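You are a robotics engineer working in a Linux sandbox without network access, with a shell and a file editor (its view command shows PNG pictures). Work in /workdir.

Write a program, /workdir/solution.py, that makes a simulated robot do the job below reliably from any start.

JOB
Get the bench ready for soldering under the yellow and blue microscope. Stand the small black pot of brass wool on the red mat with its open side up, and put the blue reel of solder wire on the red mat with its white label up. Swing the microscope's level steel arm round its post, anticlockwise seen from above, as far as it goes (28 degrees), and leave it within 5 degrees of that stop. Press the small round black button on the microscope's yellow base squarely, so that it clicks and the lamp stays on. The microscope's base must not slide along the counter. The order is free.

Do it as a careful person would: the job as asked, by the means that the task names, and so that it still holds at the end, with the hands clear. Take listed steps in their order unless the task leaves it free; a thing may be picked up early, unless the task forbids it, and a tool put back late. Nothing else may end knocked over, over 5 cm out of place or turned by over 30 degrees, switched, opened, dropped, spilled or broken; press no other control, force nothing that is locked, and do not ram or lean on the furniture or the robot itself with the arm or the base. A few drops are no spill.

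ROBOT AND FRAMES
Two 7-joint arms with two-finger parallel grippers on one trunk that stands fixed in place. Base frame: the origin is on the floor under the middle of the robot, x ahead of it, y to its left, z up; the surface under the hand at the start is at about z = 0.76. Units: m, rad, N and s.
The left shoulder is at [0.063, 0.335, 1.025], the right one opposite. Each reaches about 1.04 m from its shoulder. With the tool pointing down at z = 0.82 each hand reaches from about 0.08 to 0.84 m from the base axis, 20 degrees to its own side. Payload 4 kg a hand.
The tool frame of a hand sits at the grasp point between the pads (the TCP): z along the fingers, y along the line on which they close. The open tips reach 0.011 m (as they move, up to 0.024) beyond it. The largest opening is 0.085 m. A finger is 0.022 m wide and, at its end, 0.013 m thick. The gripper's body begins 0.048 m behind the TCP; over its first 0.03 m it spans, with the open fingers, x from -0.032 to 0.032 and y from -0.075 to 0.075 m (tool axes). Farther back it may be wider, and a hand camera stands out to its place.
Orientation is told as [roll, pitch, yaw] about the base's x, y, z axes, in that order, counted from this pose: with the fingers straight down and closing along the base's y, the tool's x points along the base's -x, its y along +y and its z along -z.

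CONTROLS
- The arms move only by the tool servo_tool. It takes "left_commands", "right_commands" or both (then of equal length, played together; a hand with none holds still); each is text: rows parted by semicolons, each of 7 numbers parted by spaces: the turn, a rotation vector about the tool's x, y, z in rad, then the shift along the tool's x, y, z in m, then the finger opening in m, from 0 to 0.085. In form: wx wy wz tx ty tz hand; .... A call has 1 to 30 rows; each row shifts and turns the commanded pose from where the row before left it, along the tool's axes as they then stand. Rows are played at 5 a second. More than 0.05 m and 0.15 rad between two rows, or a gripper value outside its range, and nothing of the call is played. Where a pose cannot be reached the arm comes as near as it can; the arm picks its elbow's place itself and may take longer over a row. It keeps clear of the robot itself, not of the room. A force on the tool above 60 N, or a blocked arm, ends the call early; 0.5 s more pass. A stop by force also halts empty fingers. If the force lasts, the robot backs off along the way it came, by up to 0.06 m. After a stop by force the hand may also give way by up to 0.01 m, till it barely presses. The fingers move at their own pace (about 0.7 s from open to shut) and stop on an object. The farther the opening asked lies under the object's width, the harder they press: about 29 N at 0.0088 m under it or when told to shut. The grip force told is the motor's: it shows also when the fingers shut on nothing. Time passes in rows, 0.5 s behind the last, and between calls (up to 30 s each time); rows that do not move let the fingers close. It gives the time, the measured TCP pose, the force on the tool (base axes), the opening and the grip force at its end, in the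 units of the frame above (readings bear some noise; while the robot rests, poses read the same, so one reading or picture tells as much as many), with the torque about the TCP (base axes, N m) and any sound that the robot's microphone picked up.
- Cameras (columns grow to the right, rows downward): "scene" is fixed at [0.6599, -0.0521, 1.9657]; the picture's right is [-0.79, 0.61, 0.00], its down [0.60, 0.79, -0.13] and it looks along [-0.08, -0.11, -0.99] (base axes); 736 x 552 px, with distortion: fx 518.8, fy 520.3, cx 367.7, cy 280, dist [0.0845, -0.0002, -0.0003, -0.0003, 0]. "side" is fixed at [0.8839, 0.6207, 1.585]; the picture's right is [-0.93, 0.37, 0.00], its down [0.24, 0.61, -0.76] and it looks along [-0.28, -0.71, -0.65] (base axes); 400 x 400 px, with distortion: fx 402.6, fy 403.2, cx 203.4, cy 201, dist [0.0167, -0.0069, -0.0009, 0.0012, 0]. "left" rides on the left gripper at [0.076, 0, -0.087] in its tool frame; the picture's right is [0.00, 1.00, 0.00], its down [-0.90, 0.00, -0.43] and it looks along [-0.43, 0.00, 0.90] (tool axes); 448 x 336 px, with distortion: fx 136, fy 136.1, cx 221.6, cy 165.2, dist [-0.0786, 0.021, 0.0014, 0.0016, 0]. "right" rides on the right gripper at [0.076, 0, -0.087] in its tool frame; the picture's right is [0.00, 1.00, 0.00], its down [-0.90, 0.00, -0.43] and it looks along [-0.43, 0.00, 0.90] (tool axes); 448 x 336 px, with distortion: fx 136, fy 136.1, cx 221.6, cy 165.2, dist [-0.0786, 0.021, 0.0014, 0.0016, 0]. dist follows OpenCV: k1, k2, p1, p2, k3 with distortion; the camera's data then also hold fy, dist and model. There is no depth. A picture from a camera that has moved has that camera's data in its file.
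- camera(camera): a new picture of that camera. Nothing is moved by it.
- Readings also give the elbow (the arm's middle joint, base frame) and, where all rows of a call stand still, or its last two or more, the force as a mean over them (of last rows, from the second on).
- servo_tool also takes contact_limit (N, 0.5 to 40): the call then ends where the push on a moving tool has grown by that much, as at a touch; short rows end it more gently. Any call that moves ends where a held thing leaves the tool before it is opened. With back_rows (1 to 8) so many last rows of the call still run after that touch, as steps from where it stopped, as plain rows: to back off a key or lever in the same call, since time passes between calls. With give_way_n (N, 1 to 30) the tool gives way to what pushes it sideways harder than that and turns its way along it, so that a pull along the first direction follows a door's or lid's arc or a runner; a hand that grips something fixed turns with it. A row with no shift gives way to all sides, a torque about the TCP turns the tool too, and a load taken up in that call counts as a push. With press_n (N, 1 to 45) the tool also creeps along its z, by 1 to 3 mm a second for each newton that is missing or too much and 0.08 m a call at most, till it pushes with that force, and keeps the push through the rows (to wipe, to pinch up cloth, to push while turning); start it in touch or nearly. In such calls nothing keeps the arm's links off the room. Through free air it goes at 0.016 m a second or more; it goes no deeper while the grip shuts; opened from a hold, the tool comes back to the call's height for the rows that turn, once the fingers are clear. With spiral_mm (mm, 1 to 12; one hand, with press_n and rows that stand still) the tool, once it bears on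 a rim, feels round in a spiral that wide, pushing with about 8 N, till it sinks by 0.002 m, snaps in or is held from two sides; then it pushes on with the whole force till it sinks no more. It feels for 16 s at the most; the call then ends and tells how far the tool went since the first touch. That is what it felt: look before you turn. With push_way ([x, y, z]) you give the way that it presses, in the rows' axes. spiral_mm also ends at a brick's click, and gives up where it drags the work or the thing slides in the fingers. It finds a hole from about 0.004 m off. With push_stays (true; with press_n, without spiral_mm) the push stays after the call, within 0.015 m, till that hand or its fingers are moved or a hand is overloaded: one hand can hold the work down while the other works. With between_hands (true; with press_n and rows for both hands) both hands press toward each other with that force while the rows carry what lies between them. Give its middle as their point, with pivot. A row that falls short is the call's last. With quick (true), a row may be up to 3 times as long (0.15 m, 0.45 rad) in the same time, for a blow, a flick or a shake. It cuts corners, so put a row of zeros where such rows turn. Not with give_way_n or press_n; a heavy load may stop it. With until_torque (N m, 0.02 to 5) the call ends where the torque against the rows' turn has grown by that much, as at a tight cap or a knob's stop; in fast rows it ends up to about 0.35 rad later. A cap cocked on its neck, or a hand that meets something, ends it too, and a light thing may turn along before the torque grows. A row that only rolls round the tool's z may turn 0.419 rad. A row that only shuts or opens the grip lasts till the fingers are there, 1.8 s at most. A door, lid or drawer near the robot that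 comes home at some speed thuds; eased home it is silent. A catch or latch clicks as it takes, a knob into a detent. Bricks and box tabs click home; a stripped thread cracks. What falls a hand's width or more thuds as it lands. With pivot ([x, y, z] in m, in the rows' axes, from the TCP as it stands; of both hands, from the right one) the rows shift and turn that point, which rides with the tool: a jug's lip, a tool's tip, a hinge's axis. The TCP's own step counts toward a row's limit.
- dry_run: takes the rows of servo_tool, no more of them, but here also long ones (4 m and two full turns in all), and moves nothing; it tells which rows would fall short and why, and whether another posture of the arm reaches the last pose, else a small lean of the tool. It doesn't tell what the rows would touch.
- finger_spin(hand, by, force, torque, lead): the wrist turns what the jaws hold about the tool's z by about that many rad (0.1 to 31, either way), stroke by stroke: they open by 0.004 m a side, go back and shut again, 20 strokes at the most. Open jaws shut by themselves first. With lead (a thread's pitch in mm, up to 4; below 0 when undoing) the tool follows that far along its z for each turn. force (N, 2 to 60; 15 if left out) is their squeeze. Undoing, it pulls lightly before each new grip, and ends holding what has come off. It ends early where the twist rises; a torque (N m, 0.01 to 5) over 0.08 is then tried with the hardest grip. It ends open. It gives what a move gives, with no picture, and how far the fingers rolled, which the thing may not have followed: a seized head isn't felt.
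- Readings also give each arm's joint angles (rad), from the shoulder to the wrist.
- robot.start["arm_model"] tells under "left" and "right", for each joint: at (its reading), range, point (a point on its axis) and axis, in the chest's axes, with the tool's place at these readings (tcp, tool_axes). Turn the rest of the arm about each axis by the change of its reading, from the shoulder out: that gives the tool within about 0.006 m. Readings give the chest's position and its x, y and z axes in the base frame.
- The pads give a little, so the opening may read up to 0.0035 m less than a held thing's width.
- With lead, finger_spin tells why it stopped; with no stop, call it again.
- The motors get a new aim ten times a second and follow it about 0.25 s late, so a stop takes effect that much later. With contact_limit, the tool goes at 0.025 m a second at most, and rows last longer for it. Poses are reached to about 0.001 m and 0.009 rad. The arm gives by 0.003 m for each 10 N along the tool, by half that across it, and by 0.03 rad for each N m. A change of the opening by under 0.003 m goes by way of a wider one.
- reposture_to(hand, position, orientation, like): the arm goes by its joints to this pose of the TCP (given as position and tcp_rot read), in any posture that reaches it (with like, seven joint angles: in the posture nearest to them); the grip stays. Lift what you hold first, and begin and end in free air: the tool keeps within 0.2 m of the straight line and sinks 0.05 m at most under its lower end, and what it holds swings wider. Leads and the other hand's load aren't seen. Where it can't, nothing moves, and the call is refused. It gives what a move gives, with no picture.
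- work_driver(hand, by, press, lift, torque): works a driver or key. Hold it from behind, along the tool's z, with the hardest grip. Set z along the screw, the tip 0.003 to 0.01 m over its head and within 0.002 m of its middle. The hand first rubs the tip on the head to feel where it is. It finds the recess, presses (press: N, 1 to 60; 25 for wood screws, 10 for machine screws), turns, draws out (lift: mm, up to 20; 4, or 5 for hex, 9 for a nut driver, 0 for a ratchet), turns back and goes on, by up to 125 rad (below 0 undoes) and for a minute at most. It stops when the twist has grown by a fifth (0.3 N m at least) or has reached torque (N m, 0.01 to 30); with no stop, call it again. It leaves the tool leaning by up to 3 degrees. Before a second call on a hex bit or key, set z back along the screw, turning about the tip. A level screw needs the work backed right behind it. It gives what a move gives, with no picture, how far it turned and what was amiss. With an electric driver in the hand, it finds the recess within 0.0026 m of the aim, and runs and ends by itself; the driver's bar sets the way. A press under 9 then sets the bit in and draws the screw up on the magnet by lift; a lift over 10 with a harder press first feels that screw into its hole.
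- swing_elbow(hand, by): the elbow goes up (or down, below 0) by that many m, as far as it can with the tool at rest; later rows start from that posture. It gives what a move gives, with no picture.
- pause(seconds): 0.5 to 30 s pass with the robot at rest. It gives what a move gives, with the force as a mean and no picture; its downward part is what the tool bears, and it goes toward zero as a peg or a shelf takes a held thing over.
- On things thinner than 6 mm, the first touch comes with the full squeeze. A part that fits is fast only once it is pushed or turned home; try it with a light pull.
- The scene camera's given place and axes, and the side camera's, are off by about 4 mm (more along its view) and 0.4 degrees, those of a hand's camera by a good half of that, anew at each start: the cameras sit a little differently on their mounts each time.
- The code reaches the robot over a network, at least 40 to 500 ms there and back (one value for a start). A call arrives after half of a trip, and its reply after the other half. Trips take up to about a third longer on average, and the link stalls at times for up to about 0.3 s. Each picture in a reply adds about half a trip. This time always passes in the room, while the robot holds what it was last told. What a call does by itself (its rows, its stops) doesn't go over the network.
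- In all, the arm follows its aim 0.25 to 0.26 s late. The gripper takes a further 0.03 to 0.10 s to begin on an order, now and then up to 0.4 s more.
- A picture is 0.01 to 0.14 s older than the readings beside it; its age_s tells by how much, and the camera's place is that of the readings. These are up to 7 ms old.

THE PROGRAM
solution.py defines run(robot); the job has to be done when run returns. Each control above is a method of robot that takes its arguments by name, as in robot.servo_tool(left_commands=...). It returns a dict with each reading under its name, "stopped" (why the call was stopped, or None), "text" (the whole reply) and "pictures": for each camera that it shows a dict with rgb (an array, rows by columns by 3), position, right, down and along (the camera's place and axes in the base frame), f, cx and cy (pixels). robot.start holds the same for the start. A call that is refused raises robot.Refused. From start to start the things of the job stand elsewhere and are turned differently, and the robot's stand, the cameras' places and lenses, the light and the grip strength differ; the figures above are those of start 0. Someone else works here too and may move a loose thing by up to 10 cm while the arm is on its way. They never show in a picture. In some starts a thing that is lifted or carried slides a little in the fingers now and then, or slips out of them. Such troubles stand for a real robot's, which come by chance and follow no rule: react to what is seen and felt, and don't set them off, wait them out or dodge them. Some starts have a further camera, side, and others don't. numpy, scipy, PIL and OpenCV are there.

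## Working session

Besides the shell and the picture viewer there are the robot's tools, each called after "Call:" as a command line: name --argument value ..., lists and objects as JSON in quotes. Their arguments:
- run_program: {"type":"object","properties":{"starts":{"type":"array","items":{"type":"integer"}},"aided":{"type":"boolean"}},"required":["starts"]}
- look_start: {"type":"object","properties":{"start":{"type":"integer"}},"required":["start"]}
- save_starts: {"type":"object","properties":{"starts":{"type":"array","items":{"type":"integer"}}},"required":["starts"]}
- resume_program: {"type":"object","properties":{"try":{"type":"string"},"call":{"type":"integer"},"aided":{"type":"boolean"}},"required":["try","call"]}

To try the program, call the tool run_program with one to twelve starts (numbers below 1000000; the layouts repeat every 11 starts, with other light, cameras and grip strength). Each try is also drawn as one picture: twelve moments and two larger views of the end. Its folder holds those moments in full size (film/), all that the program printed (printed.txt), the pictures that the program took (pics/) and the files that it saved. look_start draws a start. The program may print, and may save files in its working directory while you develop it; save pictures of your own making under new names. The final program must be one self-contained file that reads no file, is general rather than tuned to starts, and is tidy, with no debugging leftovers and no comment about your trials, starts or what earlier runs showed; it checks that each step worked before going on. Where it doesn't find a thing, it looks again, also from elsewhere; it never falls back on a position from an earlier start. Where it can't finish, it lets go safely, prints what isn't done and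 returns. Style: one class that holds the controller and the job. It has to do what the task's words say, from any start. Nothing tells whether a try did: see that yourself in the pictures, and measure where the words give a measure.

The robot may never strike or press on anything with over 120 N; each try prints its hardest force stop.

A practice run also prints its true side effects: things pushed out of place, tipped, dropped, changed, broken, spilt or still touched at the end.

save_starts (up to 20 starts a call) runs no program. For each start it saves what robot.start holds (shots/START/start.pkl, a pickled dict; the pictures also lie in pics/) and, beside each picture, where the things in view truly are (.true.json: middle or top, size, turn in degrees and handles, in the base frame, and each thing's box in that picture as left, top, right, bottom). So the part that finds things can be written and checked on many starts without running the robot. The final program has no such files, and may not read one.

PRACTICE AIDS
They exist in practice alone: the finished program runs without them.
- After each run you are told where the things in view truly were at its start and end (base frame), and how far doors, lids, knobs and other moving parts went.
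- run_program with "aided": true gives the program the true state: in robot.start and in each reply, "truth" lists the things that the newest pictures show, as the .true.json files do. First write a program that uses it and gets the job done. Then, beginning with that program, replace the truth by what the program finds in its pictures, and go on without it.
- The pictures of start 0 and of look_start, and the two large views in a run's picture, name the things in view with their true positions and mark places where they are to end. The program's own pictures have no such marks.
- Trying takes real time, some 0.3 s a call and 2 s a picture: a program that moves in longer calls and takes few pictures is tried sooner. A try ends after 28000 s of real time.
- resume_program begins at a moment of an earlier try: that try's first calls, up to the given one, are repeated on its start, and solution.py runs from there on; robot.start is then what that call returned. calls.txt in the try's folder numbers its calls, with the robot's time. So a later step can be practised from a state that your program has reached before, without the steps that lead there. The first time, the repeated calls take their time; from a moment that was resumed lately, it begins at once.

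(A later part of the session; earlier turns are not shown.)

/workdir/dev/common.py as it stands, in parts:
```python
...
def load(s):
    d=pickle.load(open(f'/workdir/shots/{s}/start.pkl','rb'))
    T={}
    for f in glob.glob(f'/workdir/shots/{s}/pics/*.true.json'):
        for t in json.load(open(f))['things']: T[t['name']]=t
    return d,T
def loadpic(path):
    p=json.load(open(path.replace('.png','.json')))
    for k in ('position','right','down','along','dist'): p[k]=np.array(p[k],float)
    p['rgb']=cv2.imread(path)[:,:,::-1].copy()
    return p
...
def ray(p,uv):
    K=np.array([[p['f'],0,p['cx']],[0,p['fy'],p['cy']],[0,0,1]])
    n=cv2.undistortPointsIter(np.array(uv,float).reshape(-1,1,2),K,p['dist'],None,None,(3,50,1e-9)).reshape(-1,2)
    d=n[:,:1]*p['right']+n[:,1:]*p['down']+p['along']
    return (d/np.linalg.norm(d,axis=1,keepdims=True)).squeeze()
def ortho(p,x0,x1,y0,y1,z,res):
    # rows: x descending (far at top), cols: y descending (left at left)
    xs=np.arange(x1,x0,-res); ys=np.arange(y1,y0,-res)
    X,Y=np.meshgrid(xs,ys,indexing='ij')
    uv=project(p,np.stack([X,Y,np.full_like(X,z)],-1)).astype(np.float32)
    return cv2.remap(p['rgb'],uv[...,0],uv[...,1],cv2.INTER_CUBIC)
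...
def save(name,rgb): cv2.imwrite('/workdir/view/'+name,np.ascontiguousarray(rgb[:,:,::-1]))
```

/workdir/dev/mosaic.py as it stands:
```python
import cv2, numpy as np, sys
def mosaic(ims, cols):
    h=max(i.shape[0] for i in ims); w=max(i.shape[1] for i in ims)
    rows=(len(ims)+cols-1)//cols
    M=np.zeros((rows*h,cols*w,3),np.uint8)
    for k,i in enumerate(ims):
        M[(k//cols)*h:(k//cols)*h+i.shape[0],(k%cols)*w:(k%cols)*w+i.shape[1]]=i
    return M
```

```bash
cd /workdir; sed -n 720,990p dev/main.py; cat dev/pics.py; cat dev/fake.py
```

```text
        other = REEL if thing is POT else POT
        cells, step = np.argwhere(self.mat), MAP_CELL / 2
        low, high = MAP_CORNER + MAP_CELL * (cells.min(0) - 3), MAP_CORNER + MAP_CELL * (cells.max(0) + 3)
        points = lattice(np.arange(low[0], high[0], step), np.arange(low[1], high[1], step))
        room = (ndimage.distance_transform_edt(self.map_value(self.bare_mat, points) > 0.5) - 0.5) * step
        points, room = points[room > 0.02], room[room > 0.02]
        distance = np.linalg.norm(points - self.base[:2], axis=1)
        slack, spacing = np.minimum(room - thing.radius, 0.006), thing.radius + other.radius + 0.003
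        if self.on_mat(other):
            merit = slack = np.minimum(slack, np.linalg.norm(points - self.places[other.name], axis=1) - spacing)
        else:
            apart = np.linalg.norm(points[:, None] - points, axis=2) - spacing
            shared = np.minimum(apart, room - other.radius) - 0.02 * (distance > distance[:, None])
            merit = np.minimum(slack, shared.max(1, initial=-1))
        spots = []
        for index in np.argsort(0.08 * distance - merit):
            if slack[index] > -0.002 and all(np.linalg.norm(points[index] - spot) > 0.008 for spot in spots):
                spots.append(points[index])
        return spots[:3]

    def survey_clutter(self, thing, view):
        """Maps of all that lies on the bench besides the thing, and of that part of it which may be tall."""
        bare = ndimage.binary_opening(self.chart([view, self.close_view], "bare", 0.0) > 0.5)
        front_edge = ndimage.median_filter(bare.argmax(0), 75)
        clutter = ~bare & (np.arange(MAP_SHAPE[0])[:, None] > front_edge + 1) & (self.to_mat > 0.05)
        clutter &= ~self.disc(self.places[thing.name], thing.radius + 0.022)
        for other in (POT, REEL):
            if other is not thing and other.name in self.places:
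                clutter |= self.disc(self.places[other.name], other.radius + 0.004)
        tall = ndimage.binary_opening(clutter & ~self.on_base(self.map_points, 0.01), iterations=3)
        return [ndimage.gaussian_filter(chart.astype(float), 0.01 / MAP_CELL) for chart in (clutter, tall)]

    def hover(self, thing, places):
        """The poses in which the thing is carried: lower at the mat, to pass under the microscope's ring light."""
        lift = np.interp(self.map_value(self.to_mat - 0.05, places), (-0.05, 0), (MAT_LIFT, BENCH_LIFT))
        return level_pose(places, thing.grip_height + lift)

    def rate_places(self, hand, thing, places, clutter, tall):
        """For the level hand at each place: its cost per metre, that of going down, and whether the air above is free."""
        poses = self.hover(thing, places)
        spheres = hand_spheres(poses)
        shoulder, wrist = self.arms[hand]["point"][1], spheres[:, -1]
        span = np.linalg.norm(wrist - shoulder, axis=1, keepdims=True)
        line = (wrist - shoulder) / span
        normal = (UP - line * line[:, 2:]) / np.sqrt(1 - line[:, 2:] ** 2)
        along = (UPPER_ARM ** 2 - FOREARM ** 2 + span ** 2) / (2 * span)
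        elbow = shoulder + along * line + np.sqrt(UPPER_ARM ** 2 - along ** 2) * normal
        forearm = wrist[:, None] + np.array([0.15, 0.3, 0.5])[:, None] * (elbow - wrist)[:, None]
        microscope = self.microscope_solids()
        room = np.minimum((gap(spheres, microscope + self.trunk_solids()) - HAND_SPHERES[:, 3]).min(1),
                          gap(forearm, microscope).min(1) - LINK_RADIUS)
        bend = np.einsum("ij,ij->i", (wrist - elbow) / FOREARM, poses[:, :3, 2])
        spheres[..., 2] = BENCH + ROD_HEIGHT
        free_above = (gap(spheres, microscope) - HAND_SPHERES[:, 3]).min(1) > 0.04
        front = put(patch((-0.12, 0.02, 5), (-0.075, 0.075, 5), 0), places)
        back = put(patch((-0.33, -0.155, 6), (-0.05, 0.05, 4), 0), places)
        cost = (1 + 40 * ramp(room, 0.07, 0.0) ** 3 + 4 * ramp(span[:, 0], 0.36, 0.29) + 4 * ramp(span[:, 0], 0.67, 0.72)
                + 4 * ramp(bend, 0.2, -0.2) + 3 * self.map_value(clutter, put(rings((0.02,), 0, 6), places)).mean(1)
                + 2 * self.map_value(tall, front).sum(1) + 4 * self.map_value(tall, back).sum(1))
        descent = 0.1 * cost + self.map_value(clutter, front).sum(1)
        return np.where((room > 0.01) & (bend > -0.25), cost, np.inf), descent, free_above

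    def plan_carry(self, hand, thing, spot, clutter, tall):
        """The cheapest ways for this hand: each as places that lead in behind the thing, and places on to the spot."""
        at, cell, azimuths = self.places[thing.name], 0.0125, np.arange(-150, 151, 5) * DEGREE
        low, high = np.minimum(at, spot) - (0.25, 0.25), np.maximum(at, spot) + (0.1, 0.25)
        grid = lattice(np.arange(low[0], high[0], cell), np.arange(low[1], high[1], cell), azimuths)
        to_wrist = level_pose(grid, thing.grip_height)[..., :3, :] @ (0, 0, -WRIST_TO_TCP, 1) - self.arms[hand]["point"][1]
        usable = (np.linalg.norm(to_wrist[..., :2], axis=3) > 0.285) & (np.linalg.norm(to_wrist, axis=3) < 0.725)
        usable[0] = usable[:, 0] = usable[:, :, 0] = False
        places = grid[usable]
        ratings = [self.rate_places(hand, thing, part, clutter, tall) for part in np.array_split(places, 20)]
        cost, descent, free_above = map(np.concatenate, zip(*ratings))
        node = np.full(usable.shape, -1)
        node[usable] = np.where(np.isfinite(cost), np.arange(len(places)), -1)
        edges = []
        for offset in list(itertools.product((-1, 0, 1), repeat=3))[:13]:
            neighbour = np.roll(node, offset, (0, 1, 2))
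            first, second = (side[(node >= 0) & (neighbour >= 0)] for side in (node, neighbour))
            length = np.linalg.norm(np.multiply(offset, (cell, cell, 0.018)))
            edges.append((length * (cost[first] + cost[second]) / 2, first, second))
        weight, first, second = map(np.concatenate, zip(*edges))
        graph = coo_matrix((weight, (first, second)), (len(places),) * 2).tocsr()

        def nodes(exact):
            row, column = np.round((exact[:, :2] - low) / cell).astype(int).T
            return node[row, column, np.arange(len(azimuths))]

        def value(values, exact):
            return np.append(values, np.inf)[nodes(exact)]

        def trace(index, previous, ending):
            route = [index]
            while previous[route[-1]] >= 0:
                route.append(previous[route[-1]])
            route = np.pad(np.concatenate([places[route], ending]), ((3, 3), (0, 0)), "edge")
            return ndimage.gaussian_filter1d(route, 1.5, axis=0, mode="nearest")

        starts, goals = (lattice(point[:1], point[1:], azimuths)[0, 0] for point in (at, spot))
        entries, gates = behind(starts, STAND_OFF), behind(goals, STAND_OFF)
        to_air, toward_air, _ = dijkstra(graph, False, np.flatnonzero(free_above & np.isfinite(cost)), True, min_only=True)
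        arrival = value(to_air + descent, gates) + value(descent, goals)
        end = arrival.argmin()
        if not np.isfinite(arrival[end]):
            return []
        to_goal, toward_goal = dijkstra(graph, False, nodes(gates)[end], True)
        total = value(to_goal + descent, starts) + value(to_air + 0.5 * descent + 0.5 * ~free_above, entries)
        last_leg = np.linspace(gates[end], goals[end], 5)[1:]
        return [(total[i], self.start_at(trace(nodes(entries)[i], toward_air, last_leg[:0]), entries[i, :2])[::-1],
                 self.start_at(trace(nodes(starts)[i], toward_goal, last_leg), at))
                for i in np.argsort(total)[:10:2] if total[i] < min(total.min() + 1, 15)]

    @staticmethod
    def start_at(route, point):
        """The route with its beginning eased over to this point."""
        share = ramp(np.arange(len(route)), 10, 0)[:, None]
        return route + share * np.append(point - route[0, :2], 0)

    def get_ready_to_carry(self, thing, view):
        clutter, tall = self.survey_clutter(thing, view)
        for hand, spot in itertools.product(HANDS, self.free_spots(thing)):
            plans = self.plan_carry(hand, thing, spot, clutter, tall)
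            print("plans", thing.name, hand, np.round(self.places[thing.name], 4), np.round(spot - self.base[:2], 4),
                  [(round(float(c), 2), round(r[0, 2] / DEGREE), round(r[-1, 2] / DEGREE), len(w)) for c, w, r in plans])
            for _, way_in, route in plans:
                path = [level_pose(way_in[0], ENTRY_HEIGHT), *self.hover(thing, way_in),
                        level_pose(route[0], thing.grip_height), *self.hover(thing, route),
                        level_pose(route[-1], thing.grip_height)]
                self.park(but=hand)
                if self.get_ready(hand, [path]) is not None:
                    return hand, way_in, route
        raise RuntimeError("neither arm has a safe way to a bare place on the mat")

    # ------------------------------------------------------------------ the pot and the reel

    def glide(self, hand, thing, route):
        """Moves the level hand along the route, feeling its way where the microscope is near."""
        poses = self.hover(thing, route)
        tight = (gap(hand_spheres(poses), self.microscope_solids()) - HAND_SPHERES[:, 3]).min(1) < 0.035
        tight = ndimage.binary_closing(np.pad(tight, 8, "edge"), iterations=4)[8:-8]
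        for part in np.split(np.arange(len(poses)), np.flatnonzero(np.diff(tight)) + 1):
            options = {"step": 0.005, "contact_limit": 7} if tight[part[0]] else {"step": 0.02, "turn": 0.07}
            stopped = self.follow(hand, poses[part], **options)
            if stopped:
                return stopped
        return None

    def holds(self, hand, thing):
        width = self.reading[hand + "_gripper_width"]
        return abs(width - 2 * thing.radius + 0.0015) < 0.0045 and self.reading[hand + "_finger_force"] > 5

    def pick_up(self, hand, thing, route):
        """From behind the route's beginning, grips and lifts the thing. Gives the route as corrected, or None."""
        planned = route[0, :2]
        for _ in range(3):
            at = self.find_thing(self.look(hand), thing, route[0])
            print("  seen", thing.name, at, route[0])
            if at is None or np.linalg.norm(at - planned) > 0.025:
                return None
            route = self.start_at(route, at)
            back, above = self.hover(thing, np.array([behind(route[0], STAND_OFF), route[0]]))
            low = level_pose(route[0], thing.grip_height + self.support(at[None])[0])
            self.move(hand, [back, above], 0.012)
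            if not self.follow(hand, [low], 0.003, contact_limit=4):
                again = self.find_thing(self.look(hand), thing, at)
                print("  low", again)
                if again is not None and np.linalg.norm(again - at) < 0.006:
                    self.set_fingers(hand, 2 * thing.radius - 0.014)
                    print("  grip", self.reading[hand + "_gripper_width"], self.reading[hand + "_finger_force"])
                    if self.holds(hand, thing) and not self.follow(hand, [above], 0.005) and self.holds(hand, thing):
                        return route
                    self.set_fingers(hand, WIDE_OPEN)
            print("  no grip", self.reading["stopped"])
            self.move(hand, [above, back], 0.008)
        return None

    def set_down(self, hand, thing):
        """Lowers what the hand holds till it stands, lets go and rises again."""
        above, below = self.aim[hand], self.aim[hand].copy()
        below[2, 3] = BENCH + thing.grip_height + self.support(above[None, :2, 3])[0] - 0.004
        stopped = self.follow(hand, [below], 0.001, contact_limit=3.5)
        print("  down", stopped, self.reading[hand + "_position"], self.reading[hand + "_wrist_force"])
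        self.look(hand)
        self.set_fingers(hand, 2 * thing.radius + 0.01)
        self.follow(hand, [above], 0.005)

    def carry(self, thing, view):
        """One go at taking the thing to the mat. However it goes, the hand comes back empty by the same way."""
        hand, way_in, route = self.get_ready_to_carry(thing, view)
        way_back = way_in[::-1]
        try:
            self.opening[hand] = WIDE_OPEN
            self.move(hand, [level_pose(way_in[0], 0.1)], 0.025)
            if self.follow(hand, self.hover(thing, way_in[:1]), 0.005, contact_limit=5) or self.glide(hand, thing, way_in):
                return
            route = self.pick_up(hand, thing, route)
            if route is None:
                return
            way_back = np.concatenate([route[::-1], way_back])
            self.look(hand)
            stopped = self.glide(hand, thing, route)
            print("  carried", stopped, self.reading[hand + "_gripper_width"], self.reading[hand + "_position"])
            self.look(hand)
            if self.holds(hand, thing) and not stopped:
                self.set_down(hand, thing)
        finally:
            self.come_back(hand, thing, way_back)

    def come_back(self, hand, thing, way):
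        """Backs out along the way and rises. A thing still held is put down where the way ends."""
        def rest_of(way):
            return way[np.abs(self.hover(thing, way) - self.aim[hand]).sum((1, 2)).argmin():]

        self.places.pop(thing.name, None)
        if not self.holds(hand, thing):
            self.set_fingers(hand, WIDE_OPEN)
            way = rest_of(way)
            self.glide(hand, thing, way[:9])
            print("  left at", self.find_thing(self.look(hand), thing, way[0]))
        if all(self.glide(hand, thing, rest_of(way)) for _ in range(3)):
            raise RuntimeError(f"the {hand} hand is caught on its way back")
        if self.holds(hand, thing):
            self.set_down(hand, thing)
        self.follow(hand, [level_pose(way[-1], ENTRY_HEIGHT)], 0.025)
        self.set_fingers(hand, WIDE_OPEN)

    def seek(self, thing):
        """Looks for the thing from one camera after another. Gives the first picture."""
        views = []
        for view in self.overviews():
            views.append(view)
            self.find_thing(view, REEL if thing is POT else POT)
            if self.find_thing(view, thing) is not None or thing.name in self.places:
                return views[0]
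        raise RuntimeError("it was not found standing the right way up")

    def put_on_mat(self, thing):
        if self.bare_mat is None:
            self.survey_mat()
        for _ in range(6):
            view = self.seek(thing)
            if self.on_mat(thing):
                return
            self.carry(thing, view)
        self.seek(thing)
        if not self.on_mat(thing):
            raise RuntimeError("it could not be carried there")

    # ------------------------------------------------------------------ the job

    def run(self):
        steps = [("switching the lamp on", self.switch_lamp_on),
                 ("swinging the microscope's arm", self.swing_arm),
                 ("putting the pot on the mat", lambda: self.put_on_mat(POT)),
                 ("putting the reel on the mat", lambda: self.put_on_mat(REEL))]
        try:
            self.locate_microscope()
        except (RuntimeError, self.robot.Refused) as trouble:
            print(f"Nothing is done: {trouble}.")
            return
        for name, step in steps:
            try:
                step()
                print(f"Done: {name}.")
            except (RuntimeError, self.robot.Refused) as trouble:
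                print(f"NOT done: {name}: {trouble}.")


def run(robot):
    SolderingBench(robot).run()
import sys
from common import *
run=sys.argv[1]; cols=int(sys.argv[2]); sc=float(sys.argv[3]); ims=[]
names=sys.argv[4:]
if len(names)==1 and not names[0][0].isdigit(): names=[os.path.basename(f)[:-4] for f in sorted(glob.glob(glob.glob(f'/workdir/runs/{run}*')[0]+f'/pics/*_{names[0]}.png'))]
for n in names:
    f=glob.glob(f'/workdir/runs/{run}*/pics/{n}*.png')[0]
    im=cv2.resize(cv2.imread(f)[:,:,::-1],None,fx=sc,fy=sc,interpolation=cv2.INTER_CUBIC).copy()
    cv2.putText(im,os.path.basename(f)[:-4],(4,16),0,0.55,(255,255,0),2); ims.append(im)
save('a.png',mosaic(ims,cols))
import sys, time; sys.path.insert(0,'/workdir')
from common import *
import solution as S
from solution import *
class Fake:
    class Refused(Exception): pass
    def __init__(s,d): s.start=d
def make(s):
    d,T=load(s); b=SolderingBench(Fake(d)); return b,d,T
def truth_xy(T):
    r=T['solder reel']; y=np.radians(r['yaw'])
    return {'pot of brass wool':np.array(T['brass wool pot']['centre'][:2]),'reel of solder':np.array(r['centre'][:2])+0.013*np.array([np.cos(y),np.sin(y)])}
```

```bash
cd /workdir; cat runs/010_start3/printed.txt | cut -c1-220; ls runs/010_start3 runs/010_start3/pics | grep -v json
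```

```text
microscope [ 0.6413 -0.2121  0.0045] [ 6.536e-01 -2.217e-01  5.000e-04] 37.75534624343157
button [ 0.6391 -0.1233  0.    ] 0.8530049683020025
pressed 76, -1.396]
chest position: [-0.0001, 0.0002, 1.0248]
chest axes: [[1.0, 0.0, 0.0], [0.0, 1.0, 0.0], [0.0, 0.0, 1.0]]
heard: click, click
stopped in row 20 (right hand): the force on the tool changed by as much as was asked; the commanded pose now lies on the row's line, as far along as the tool got [0.6389, -0.123, 0.8071] [0.5, -0.9, 1.6]
lamp True 1.2772589
Done: switching the lamp on.
  swing 25.6 0.28
  swing 25.9 0.27
  swing 26.2 0.38
  swing 26.5 0.29
  swing 26.8 0.4
  swing 27.1 0.83
  swing 27.4 0.46
  swing 27.7 0.34
  swing 28.0 0.62
  swing 28.3 0.46
  swing 28.6 0.71
  swing 28.9 0.46
  swing 29.2 0.77
  swing 29.5 0.33
  swing 29.8 2.73
  arm angle 62.38318193873614 166.7
  arm angle 61.868673536154944 172.0
  arm angle 61.86643272682745 177.4
short 3.740744852763769
Done: swinging the microscope's arm.
    score reel of solder scene 0.72 [ 0.4701 -0.1824]
    score pot of brass wool scene 0.64 [ 0.3552 -0.122 ]
plans pot of brass wool right [ 0.3552 -0.122 ] [0.2824 0.2477] [(1.62, -45, 25, 7), (1.73, -55, 25, 7), (1.93, -40, 25, 7), (2.06, -70, 25, 7), (2.34, -80, 25, 7)]
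    score pot of brass wool right 0.66 [ 0.3526 -0.1201]
  seen pot of brass wool [ 0.35255078 -0.12014853] [ 0.35519937 -0.122      -0.78530065]
    score pot of brass wool right 0.85 [ 0.3516 -0.1198]
  low [ 0.35158862 -0.11983819]
  grip 0.0507 22.0
  carried None 0.0507 [0.9288, 0.024, 0.8062]
  down stopped in row 20 (right hand): the force on the tool changed by as much as was asked; the commanded pose now lies on the row's line, as far along as the tool got [0.9287, 0.0239, 0.79] [0.8, -0.1, 0.4]
    score pot of brass wool right 0.49 [0.9354 0.0265]
  left at [0.93539038 0.02647743]
    score reel of solder scene 0.72 [ 0.4701 -0.1824]
    score pot of brass wool scene 0.31 [0.9364 0.0236]
Done: putting the pot on the mat.
    score pot of brass wool scene 0.31 [0.9363 0.0236]
    score reel of solder scene 0.72 [ 0.4701 -0.1824]
plans reel of solder right [ 0.4701 -0.1824] [0.2224 0.2477] [(0.98, -35, 25, 7), (0.99, -45, 25, 7), (1.02, -55, 25, 7), (1.06, -30, 25, 7), (1.14, 70, 25, 7)]
    score reel of solder right 0.83 [ 0.4681 -0.1816]
  seen reel of solder [ 0.46810398 -0.18156943] [ 0.47008929 -0.18238469 -0.61009694]
    score reel of solder right 0.96 [ 0.4685 -0.1816]
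  low [ 0.46847968 -0.18156943]
  grip 0.0472 21.6
  carried None 0.0472 [0.8689, 0.0236, 0.8039]
  down stopped in row 12 (right hand): the force on the tool changed by as much as was asked; the commanded pose now lies on the row's line, as far along as the tool got [0.8686, 0.0236, 0.7955] [0.4, -0.6, 1.9]
    score reel of solder right 0.51 [0.8774 0.0277]
  left at [0.87737383 0.02771799]
    score pot of brass wool scene 0.41 [0.942  0.0257]
    score reel of solder scene 0.48 [0.8769 0.0254]
Done: putting the reel on the mat.
runs/010_start3:
calls.txt
film
film.png
pics
printed.txt
solution.py

runs/010_start3/pics:
000_left.png
000_right.png
000_scene.png
000_side.png
015_scene.png
024_right.png
029_scene.png
041_right.png
056_scene.png
057_scene.png
111_scene.png
113_scene.png
115_scene.png
117_scene.png
118_scene.png
119_scene.png
134_right.png
138_right.png
143_right.png
149_right.png
153_right.png
159_right.png
172_scene.png
173_scene.png
184_right.png
188_right.png
193_right.png
199_right.png
202_right.png
209_right.png
223_scene.png
```

```bash
cd /workdir/dev; python pics.py 010_start3 2 2 184 193 199 202 209 159; cat common.py; ls ../runs/010_start3/film
```

```text
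import pickle, json, glob, numpy as np, cv2, os
from mosaic import mosaic
def load(s):
    d=pickle.load(open(f'/workdir/shots/{s}/start.pkl','rb'))
    T={}
    for f in glob.glob(f'/workdir/shots/{s}/pics/*.true.json'):
        for t in json.load(open(f))['things']: T[t['name']]=t
    return d,T
def loadpic(path):
    p=json.load(open(path.replace('.png','.json')))
    for k in ('position','right','down','along','dist'): p[k]=np.array(p[k],float)
    p['rgb']=cv2.imread(path)[:,:,::-1].copy()
    return p
def project(p,P):
    P=np.asarray(P,float); d=P-p['position']
    z=d@p['along']; x=(d@p['right'])/z; y=(d@p['down'])/z
    k1,k2,p1,p2,k3=p['dist']; r2=x*x+y*y
    k=1+k1*r2+k2*r2*r2+k3*r2**3
    xd=x*k+2*p1*x*y+p2*(r2+2*x*x); yd=y*k+p1*(r2+2*y*y)+2*p2*x*y
    return np.stack([p['cx']+p['f']*xd,p['cy']+p['fy']*yd],-1)
def ray(p,uv):
    K=np.array([[p['f'],0,p['cx']],[0,p['fy'],p['cy']],[0,0,1]])
    n=cv2.undistortPointsIter(np.array(uv,float).reshape(-1,1,2),K,p['dist'],None,None,(3,50,1e-9)).reshape(-1,2)
    d=n[:,:1]*p['right']+n[:,1:]*p['down']+p['along']
    return (d/np.linalg.norm(d,axis=1,keepdims=True)).squeeze()
def ortho(p,x0,x1,y0,y1,z,res):
    # rows: x descending (far at top), cols: y descending (left at left)
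    xs=np.arange(x1,x0,-res); ys=np.arange(y1,y0,-res)
    X,Y=np.meshgrid(xs,ys,indexing='ij')
    uv=project(p,np.stack([X,Y,np.full_like(X,z)],-1)).astype(np.float32)
    return cv2.remap(p['rgb'],uv[...,0],uv[...,1],cv2.INTER_CUBIC)
def grid(im,x1,y1,res,step=0.05,ox=0,oy=0):
    im=im.copy()
    for i in range(-40,40):
        v=i*step
        r=int(round((x1-ox-v)/res)); c=int(round((y1-oy-v)/res))
        if 0<=r<im.shape[0]:
            im[r,::3]=(0,255,255); cv2.putText(im,f'{v:.2f}',(2,r-2),0,0.4,(0,255,255),1)
        if 0<=c<im.shape[1]:
            im[::3,c]=(0,255,255); cv2.putText(im,f'{v:.2f}',(c+2,10),0,0.4,(0,255,255),1)
    return im
def save(name,rgb): cv2.imwrite('/workdir/view/'+name,np.ascontiguousarray(rgb[:,:,::-1]))
00_0s.png
01_23s.png
02_52s.png
03_78s.png
04_89s.png
05_130s.png
06_162s.png
07_190s.png
08_238s.png
09_294s.png
10_399s.png
11_402s.png
```

View /workdir/view/a.png

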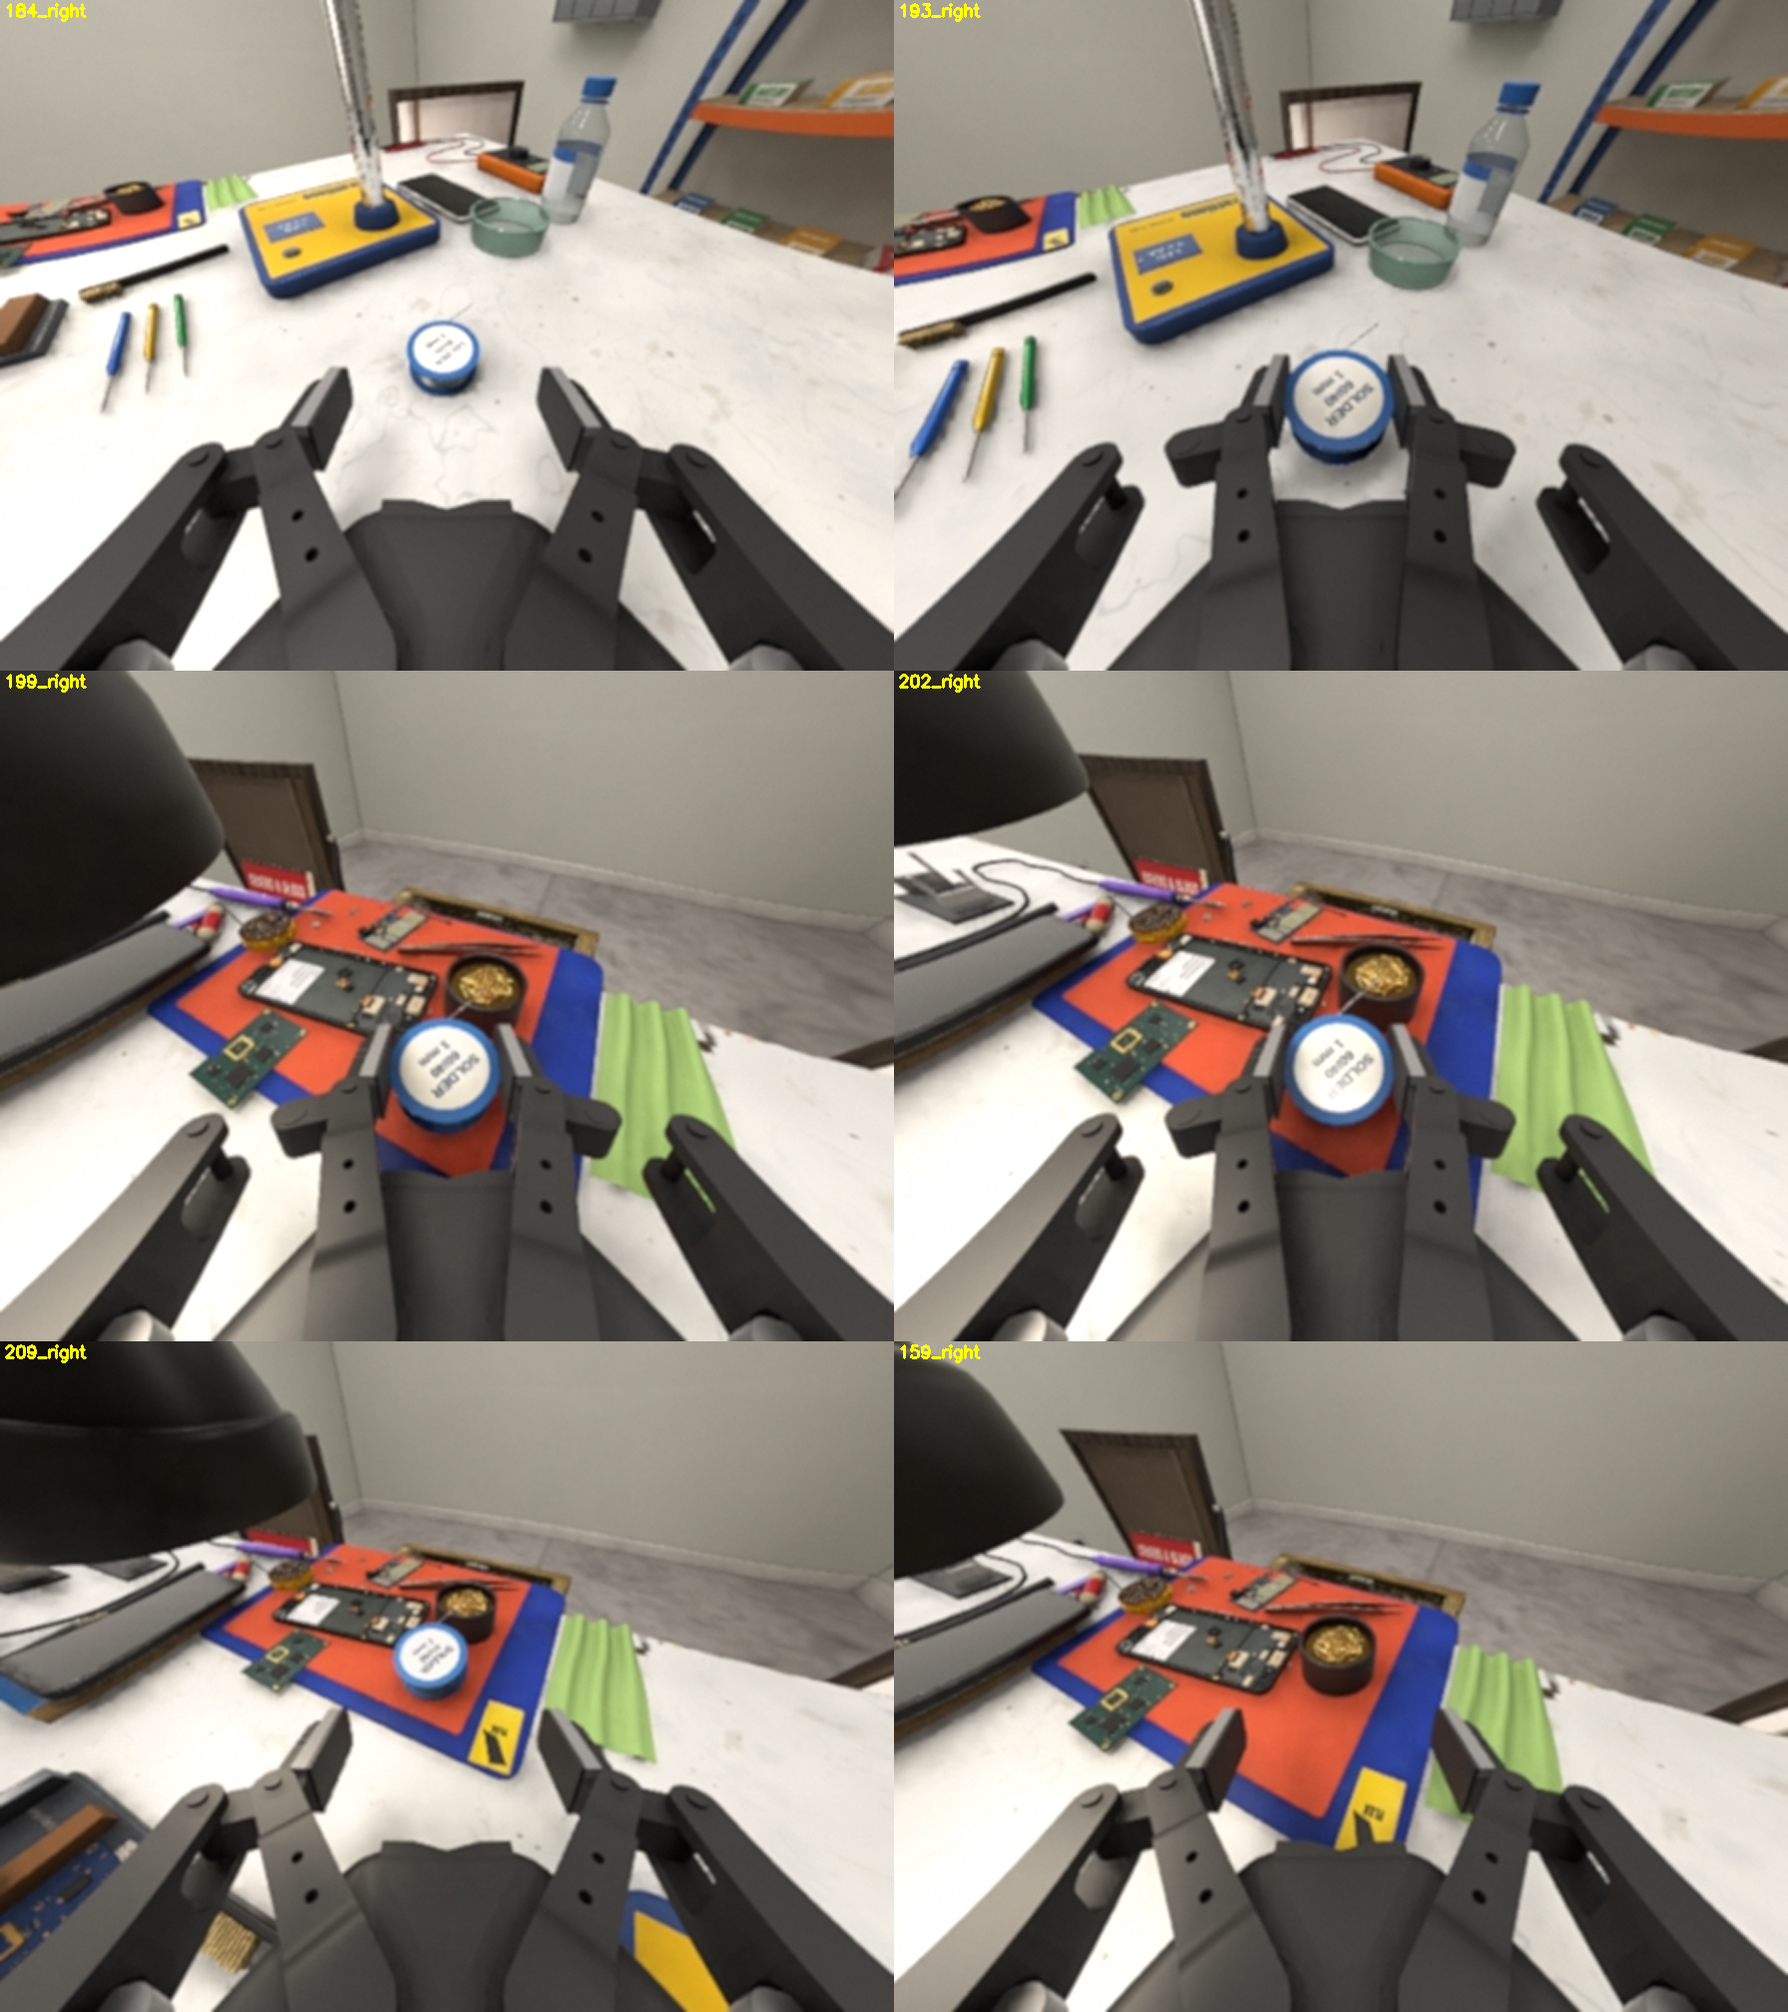

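View /workdir/runs/010_start3/film.png

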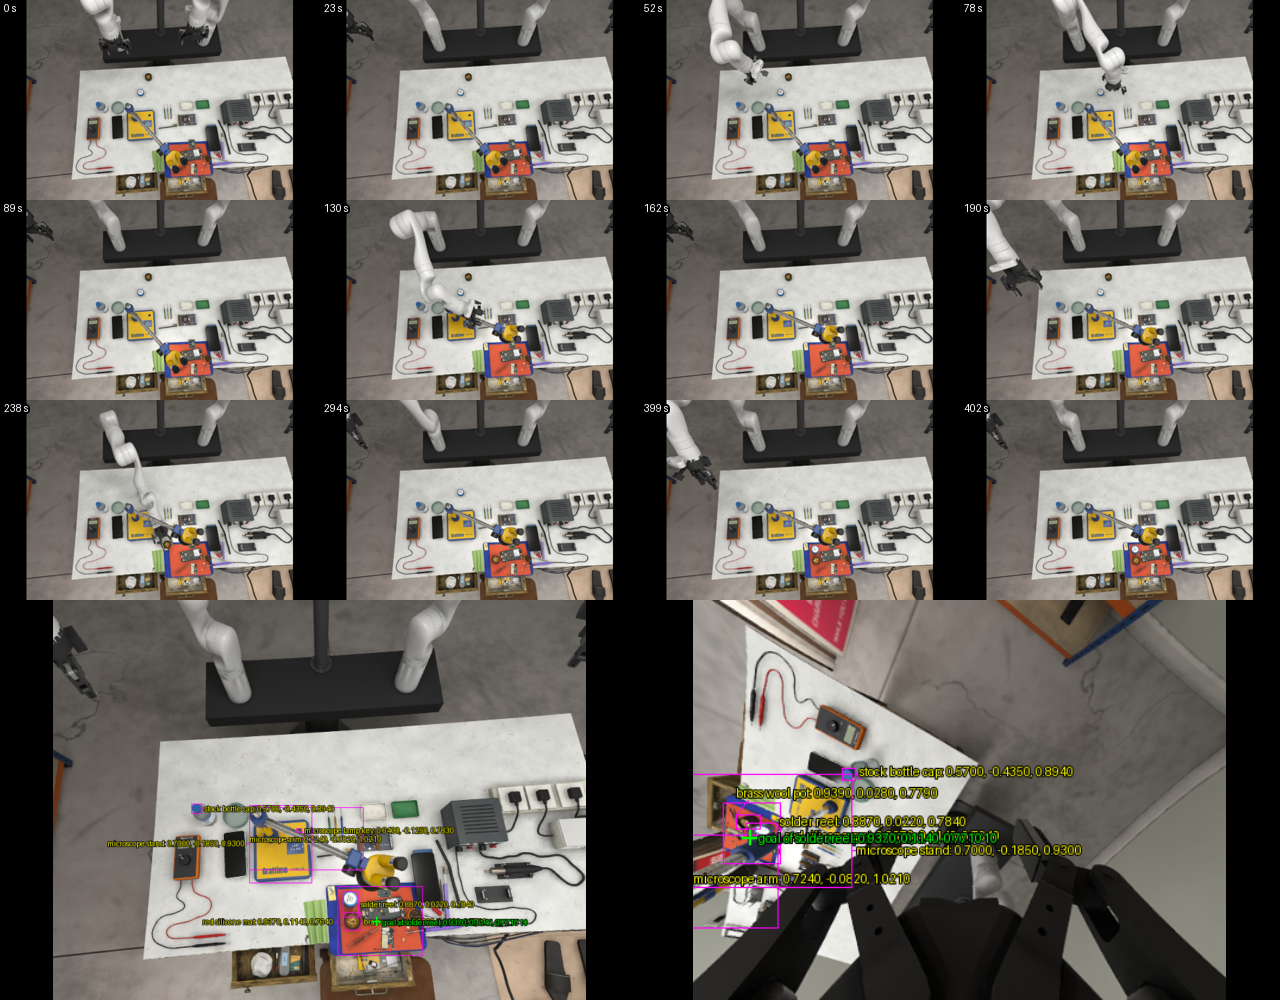

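```bash
cd /workdir/dev; cat > z.py <<'E'
import sys
from common import *
# z.py RUN cols scale x0 y0 x1 y1 names
run=sys.argv[1]; cols=int(sys.argv[2]); sc=float(sys.argv[3]); x0,y0,x1,y1=map(int,sys.argv[4:8]); ims=[]
for n in sys.argv[8:]:
    f=glob.glob(f'/workdir/runs/{run}*/pics/{n}*.png')[0]
    im=cv2.resize(cv2.imread(f)[y0:y1,x0:x1,::-1],None,fx=sc,fy=sc,interpolation=cv2.INTER_CUBIC).copy()
    cv2.putText(im,os.path.basename(f)[:-4],(4,16),0,0.55,(255,255,0),2); ims.append(im)
save('a.png',mosaic(ims,cols))
E
python z.py 010_start3 3 5 170 115 285 245 184 188 193 199 202 209
python - <<'E'
import sys; sys.path.insert(0,'/workdir/dev')
from common import *
for s in range(11):
    d,T=load(s); r=T['solder reel']; p=T['brass wool pot']
    print(s, r['centre'], r['size'], r['yaw'], p['centre'])
E
```

```text
0 [0.261, -0.11, 0.771] [0.074, 0.048, 0.022] 28.0 [0.432, -0.174, 0.774]
1 [0.319, -0.378, 0.771] [0.074, 0.048, 0.022] -39.0 [0.473, -0.351, 0.774]
2 [0.383, 0.091, 0.771] [0.074, 0.048, 0.022] -172.0 [0.408, -0.343, 0.774]
3 [0.468, -0.192, 0.771] [0.074, 0.048, 0.022] 98.0 [0.351, -0.118, 0.774]
4 [0.425, 0.029, 0.771] [0.074, 0.048, 0.022] 30.0 [0.419, -0.213, 0.774]
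5 [0.405, -0.145, 0.771] [0.074, 0.048, 0.022] -167.0 [0.323, -0.471, 0.774]
6 [0.337, -0.33, 0.771] [0.074, 0.048, 0.022] -49.0 [0.278, -0.168, 0.774]
7 [0.365, -0.144, 0.771] [0.074, 0.048, 0.022] -60.0 [0.258, -0.169, 0.774]
8 [0.323, 0.04, 0.771] [0.074, 0.048, 0.022] -158.0 [0.378, -0.281, 0.774]
9 [0.363, 0.076, 0.771] [0.074, 0.048, 0.022] 75.0 [0.413, -0.3, 0.774]
10 [0.294, 0.061, 0.771] [0.074, 0.048, 0.022] -102.0 [0.385, -0.386, 0.774]
```

View /workdir/view/a.png

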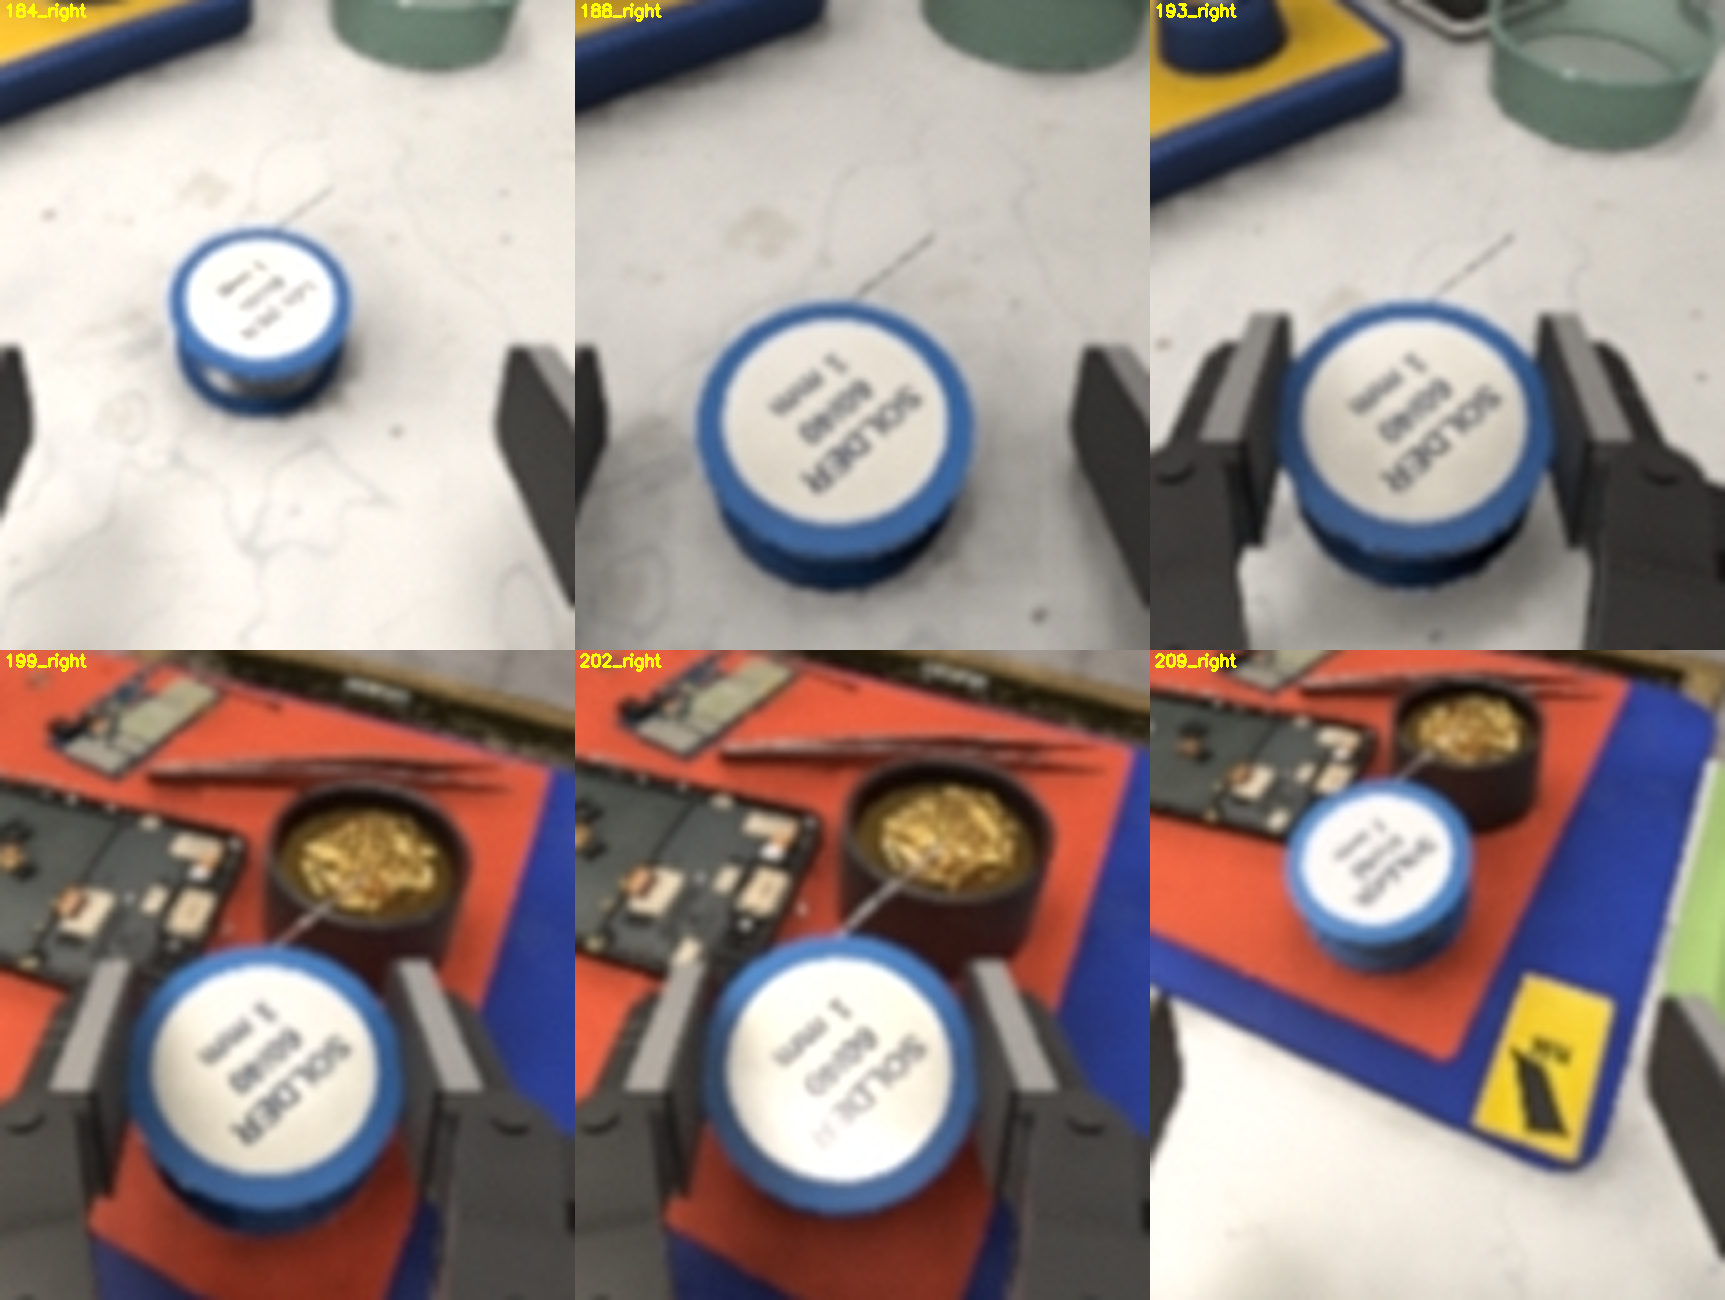

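```bash
cd /workdir/dev; python - <<'E'
from common import *
R='/workdir/runs/010_start3/pics/'
def px(zx,zy,col,row): return (170+(zx-575*col+0.5)/5-0.5, 115+(zy-650*row+0.5)/5-0.5)
a=loadpic(R+'184_right.png'); b=loadpic(R+'188_right.png')
def tri(ua,ub):
    A=np.zeros((3,3)); B=np.zeros(3)
    for p,u in ((a,ua),(b,ub)):
        d=ray(p,u); M=np.eye(3)-np.outer(d,d); A+=M; B+=M@p['position']
    return np.linalg.solve(A,B)
tip=tri(px(331,187,0,0),px(934,235,1,0)); print('tip',tip)
def onz(p,u,z):
    d=ray(p,u); return p['position']+d*(z-p['position'][2])/d[2]
c=np.array([0.4685,-0.1816]); y=np.radians(98); Rm=np.array([[np.cos(y),np.sin(y)],[-np.sin(y),np.cos(y)]])
for z in (0.766,0.771,0.774,0.777,0.78):
    print(z,[np.round(Rm@(onz(p,u,z)[:2]-c),4) for p,u in ((a,px(331,187,0,0)),(b,px(934,235,1,0)),(a,px(277,229,0,0)),(b,px(852,301,1,0)))])
ims=[]
for p in (a,b):
    im=ortho(p,c[0]-0.06,c[0]+0.06,c[1]-0.06,c[1]+0.06,0.782,0.0002)
    M=cv2.getRotationMatrix2D((300,300),-98-90,1); ims.append(cv2.warpAffine(im,M,(600,600)))
save('a.png',mosaic(ims,2))
E
ls /workdir/runs/010_start3/film; grep -n "" /workdir/runs/010_start3/calls.txt | sed -n 180,205p | cut -c1-160
```

```text
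tip [ 0.49398172 -0.22676927  0.77709918]
0.766 [array([-0.0577, -0.0265]), array([-0.057, -0.025]), array([-0.0307, -0.0247]), array([-0.0278, -0.024 ])]
0.771 [array([-0.0535, -0.0231]), array([-0.053 , -0.0223]), array([-0.0274, -0.0214]), array([-0.0251, -0.0213])]
0.774 [array([-0.0509, -0.0211]), array([-0.0507, -0.0206]), array([-0.0253, -0.0194]), array([-0.0234, -0.0197])]
0.777 [array([-0.0484, -0.019 ]), array([-0.0483, -0.019 ]), array([-0.0233, -0.0174]), array([-0.0218, -0.0181])]
0.78 [array([-0.0459, -0.017 ]), array([-0.046 , -0.0174]), array([-0.0213, -0.0154]), array([-0.0201, -0.0164])]
00_0s.png
01_23s.png
02_52s.png
03_78s.png
04_89s.png
05_130s.png
06_162s.png
07_190s.png
08_238s.png
09_294s.png
10_399s.png
11_402s.png
180:180 388.6 s reposture_to
181:181 391.0 s reposture_to
182:182 393.5 s reposture_to
183:183 396.0 s reposture_to
184:184 398.5 s reposture_to
185:185 401.0 s reposture_to
186:186 402.0 s servo_tool
187:187 402.2 s camera
```

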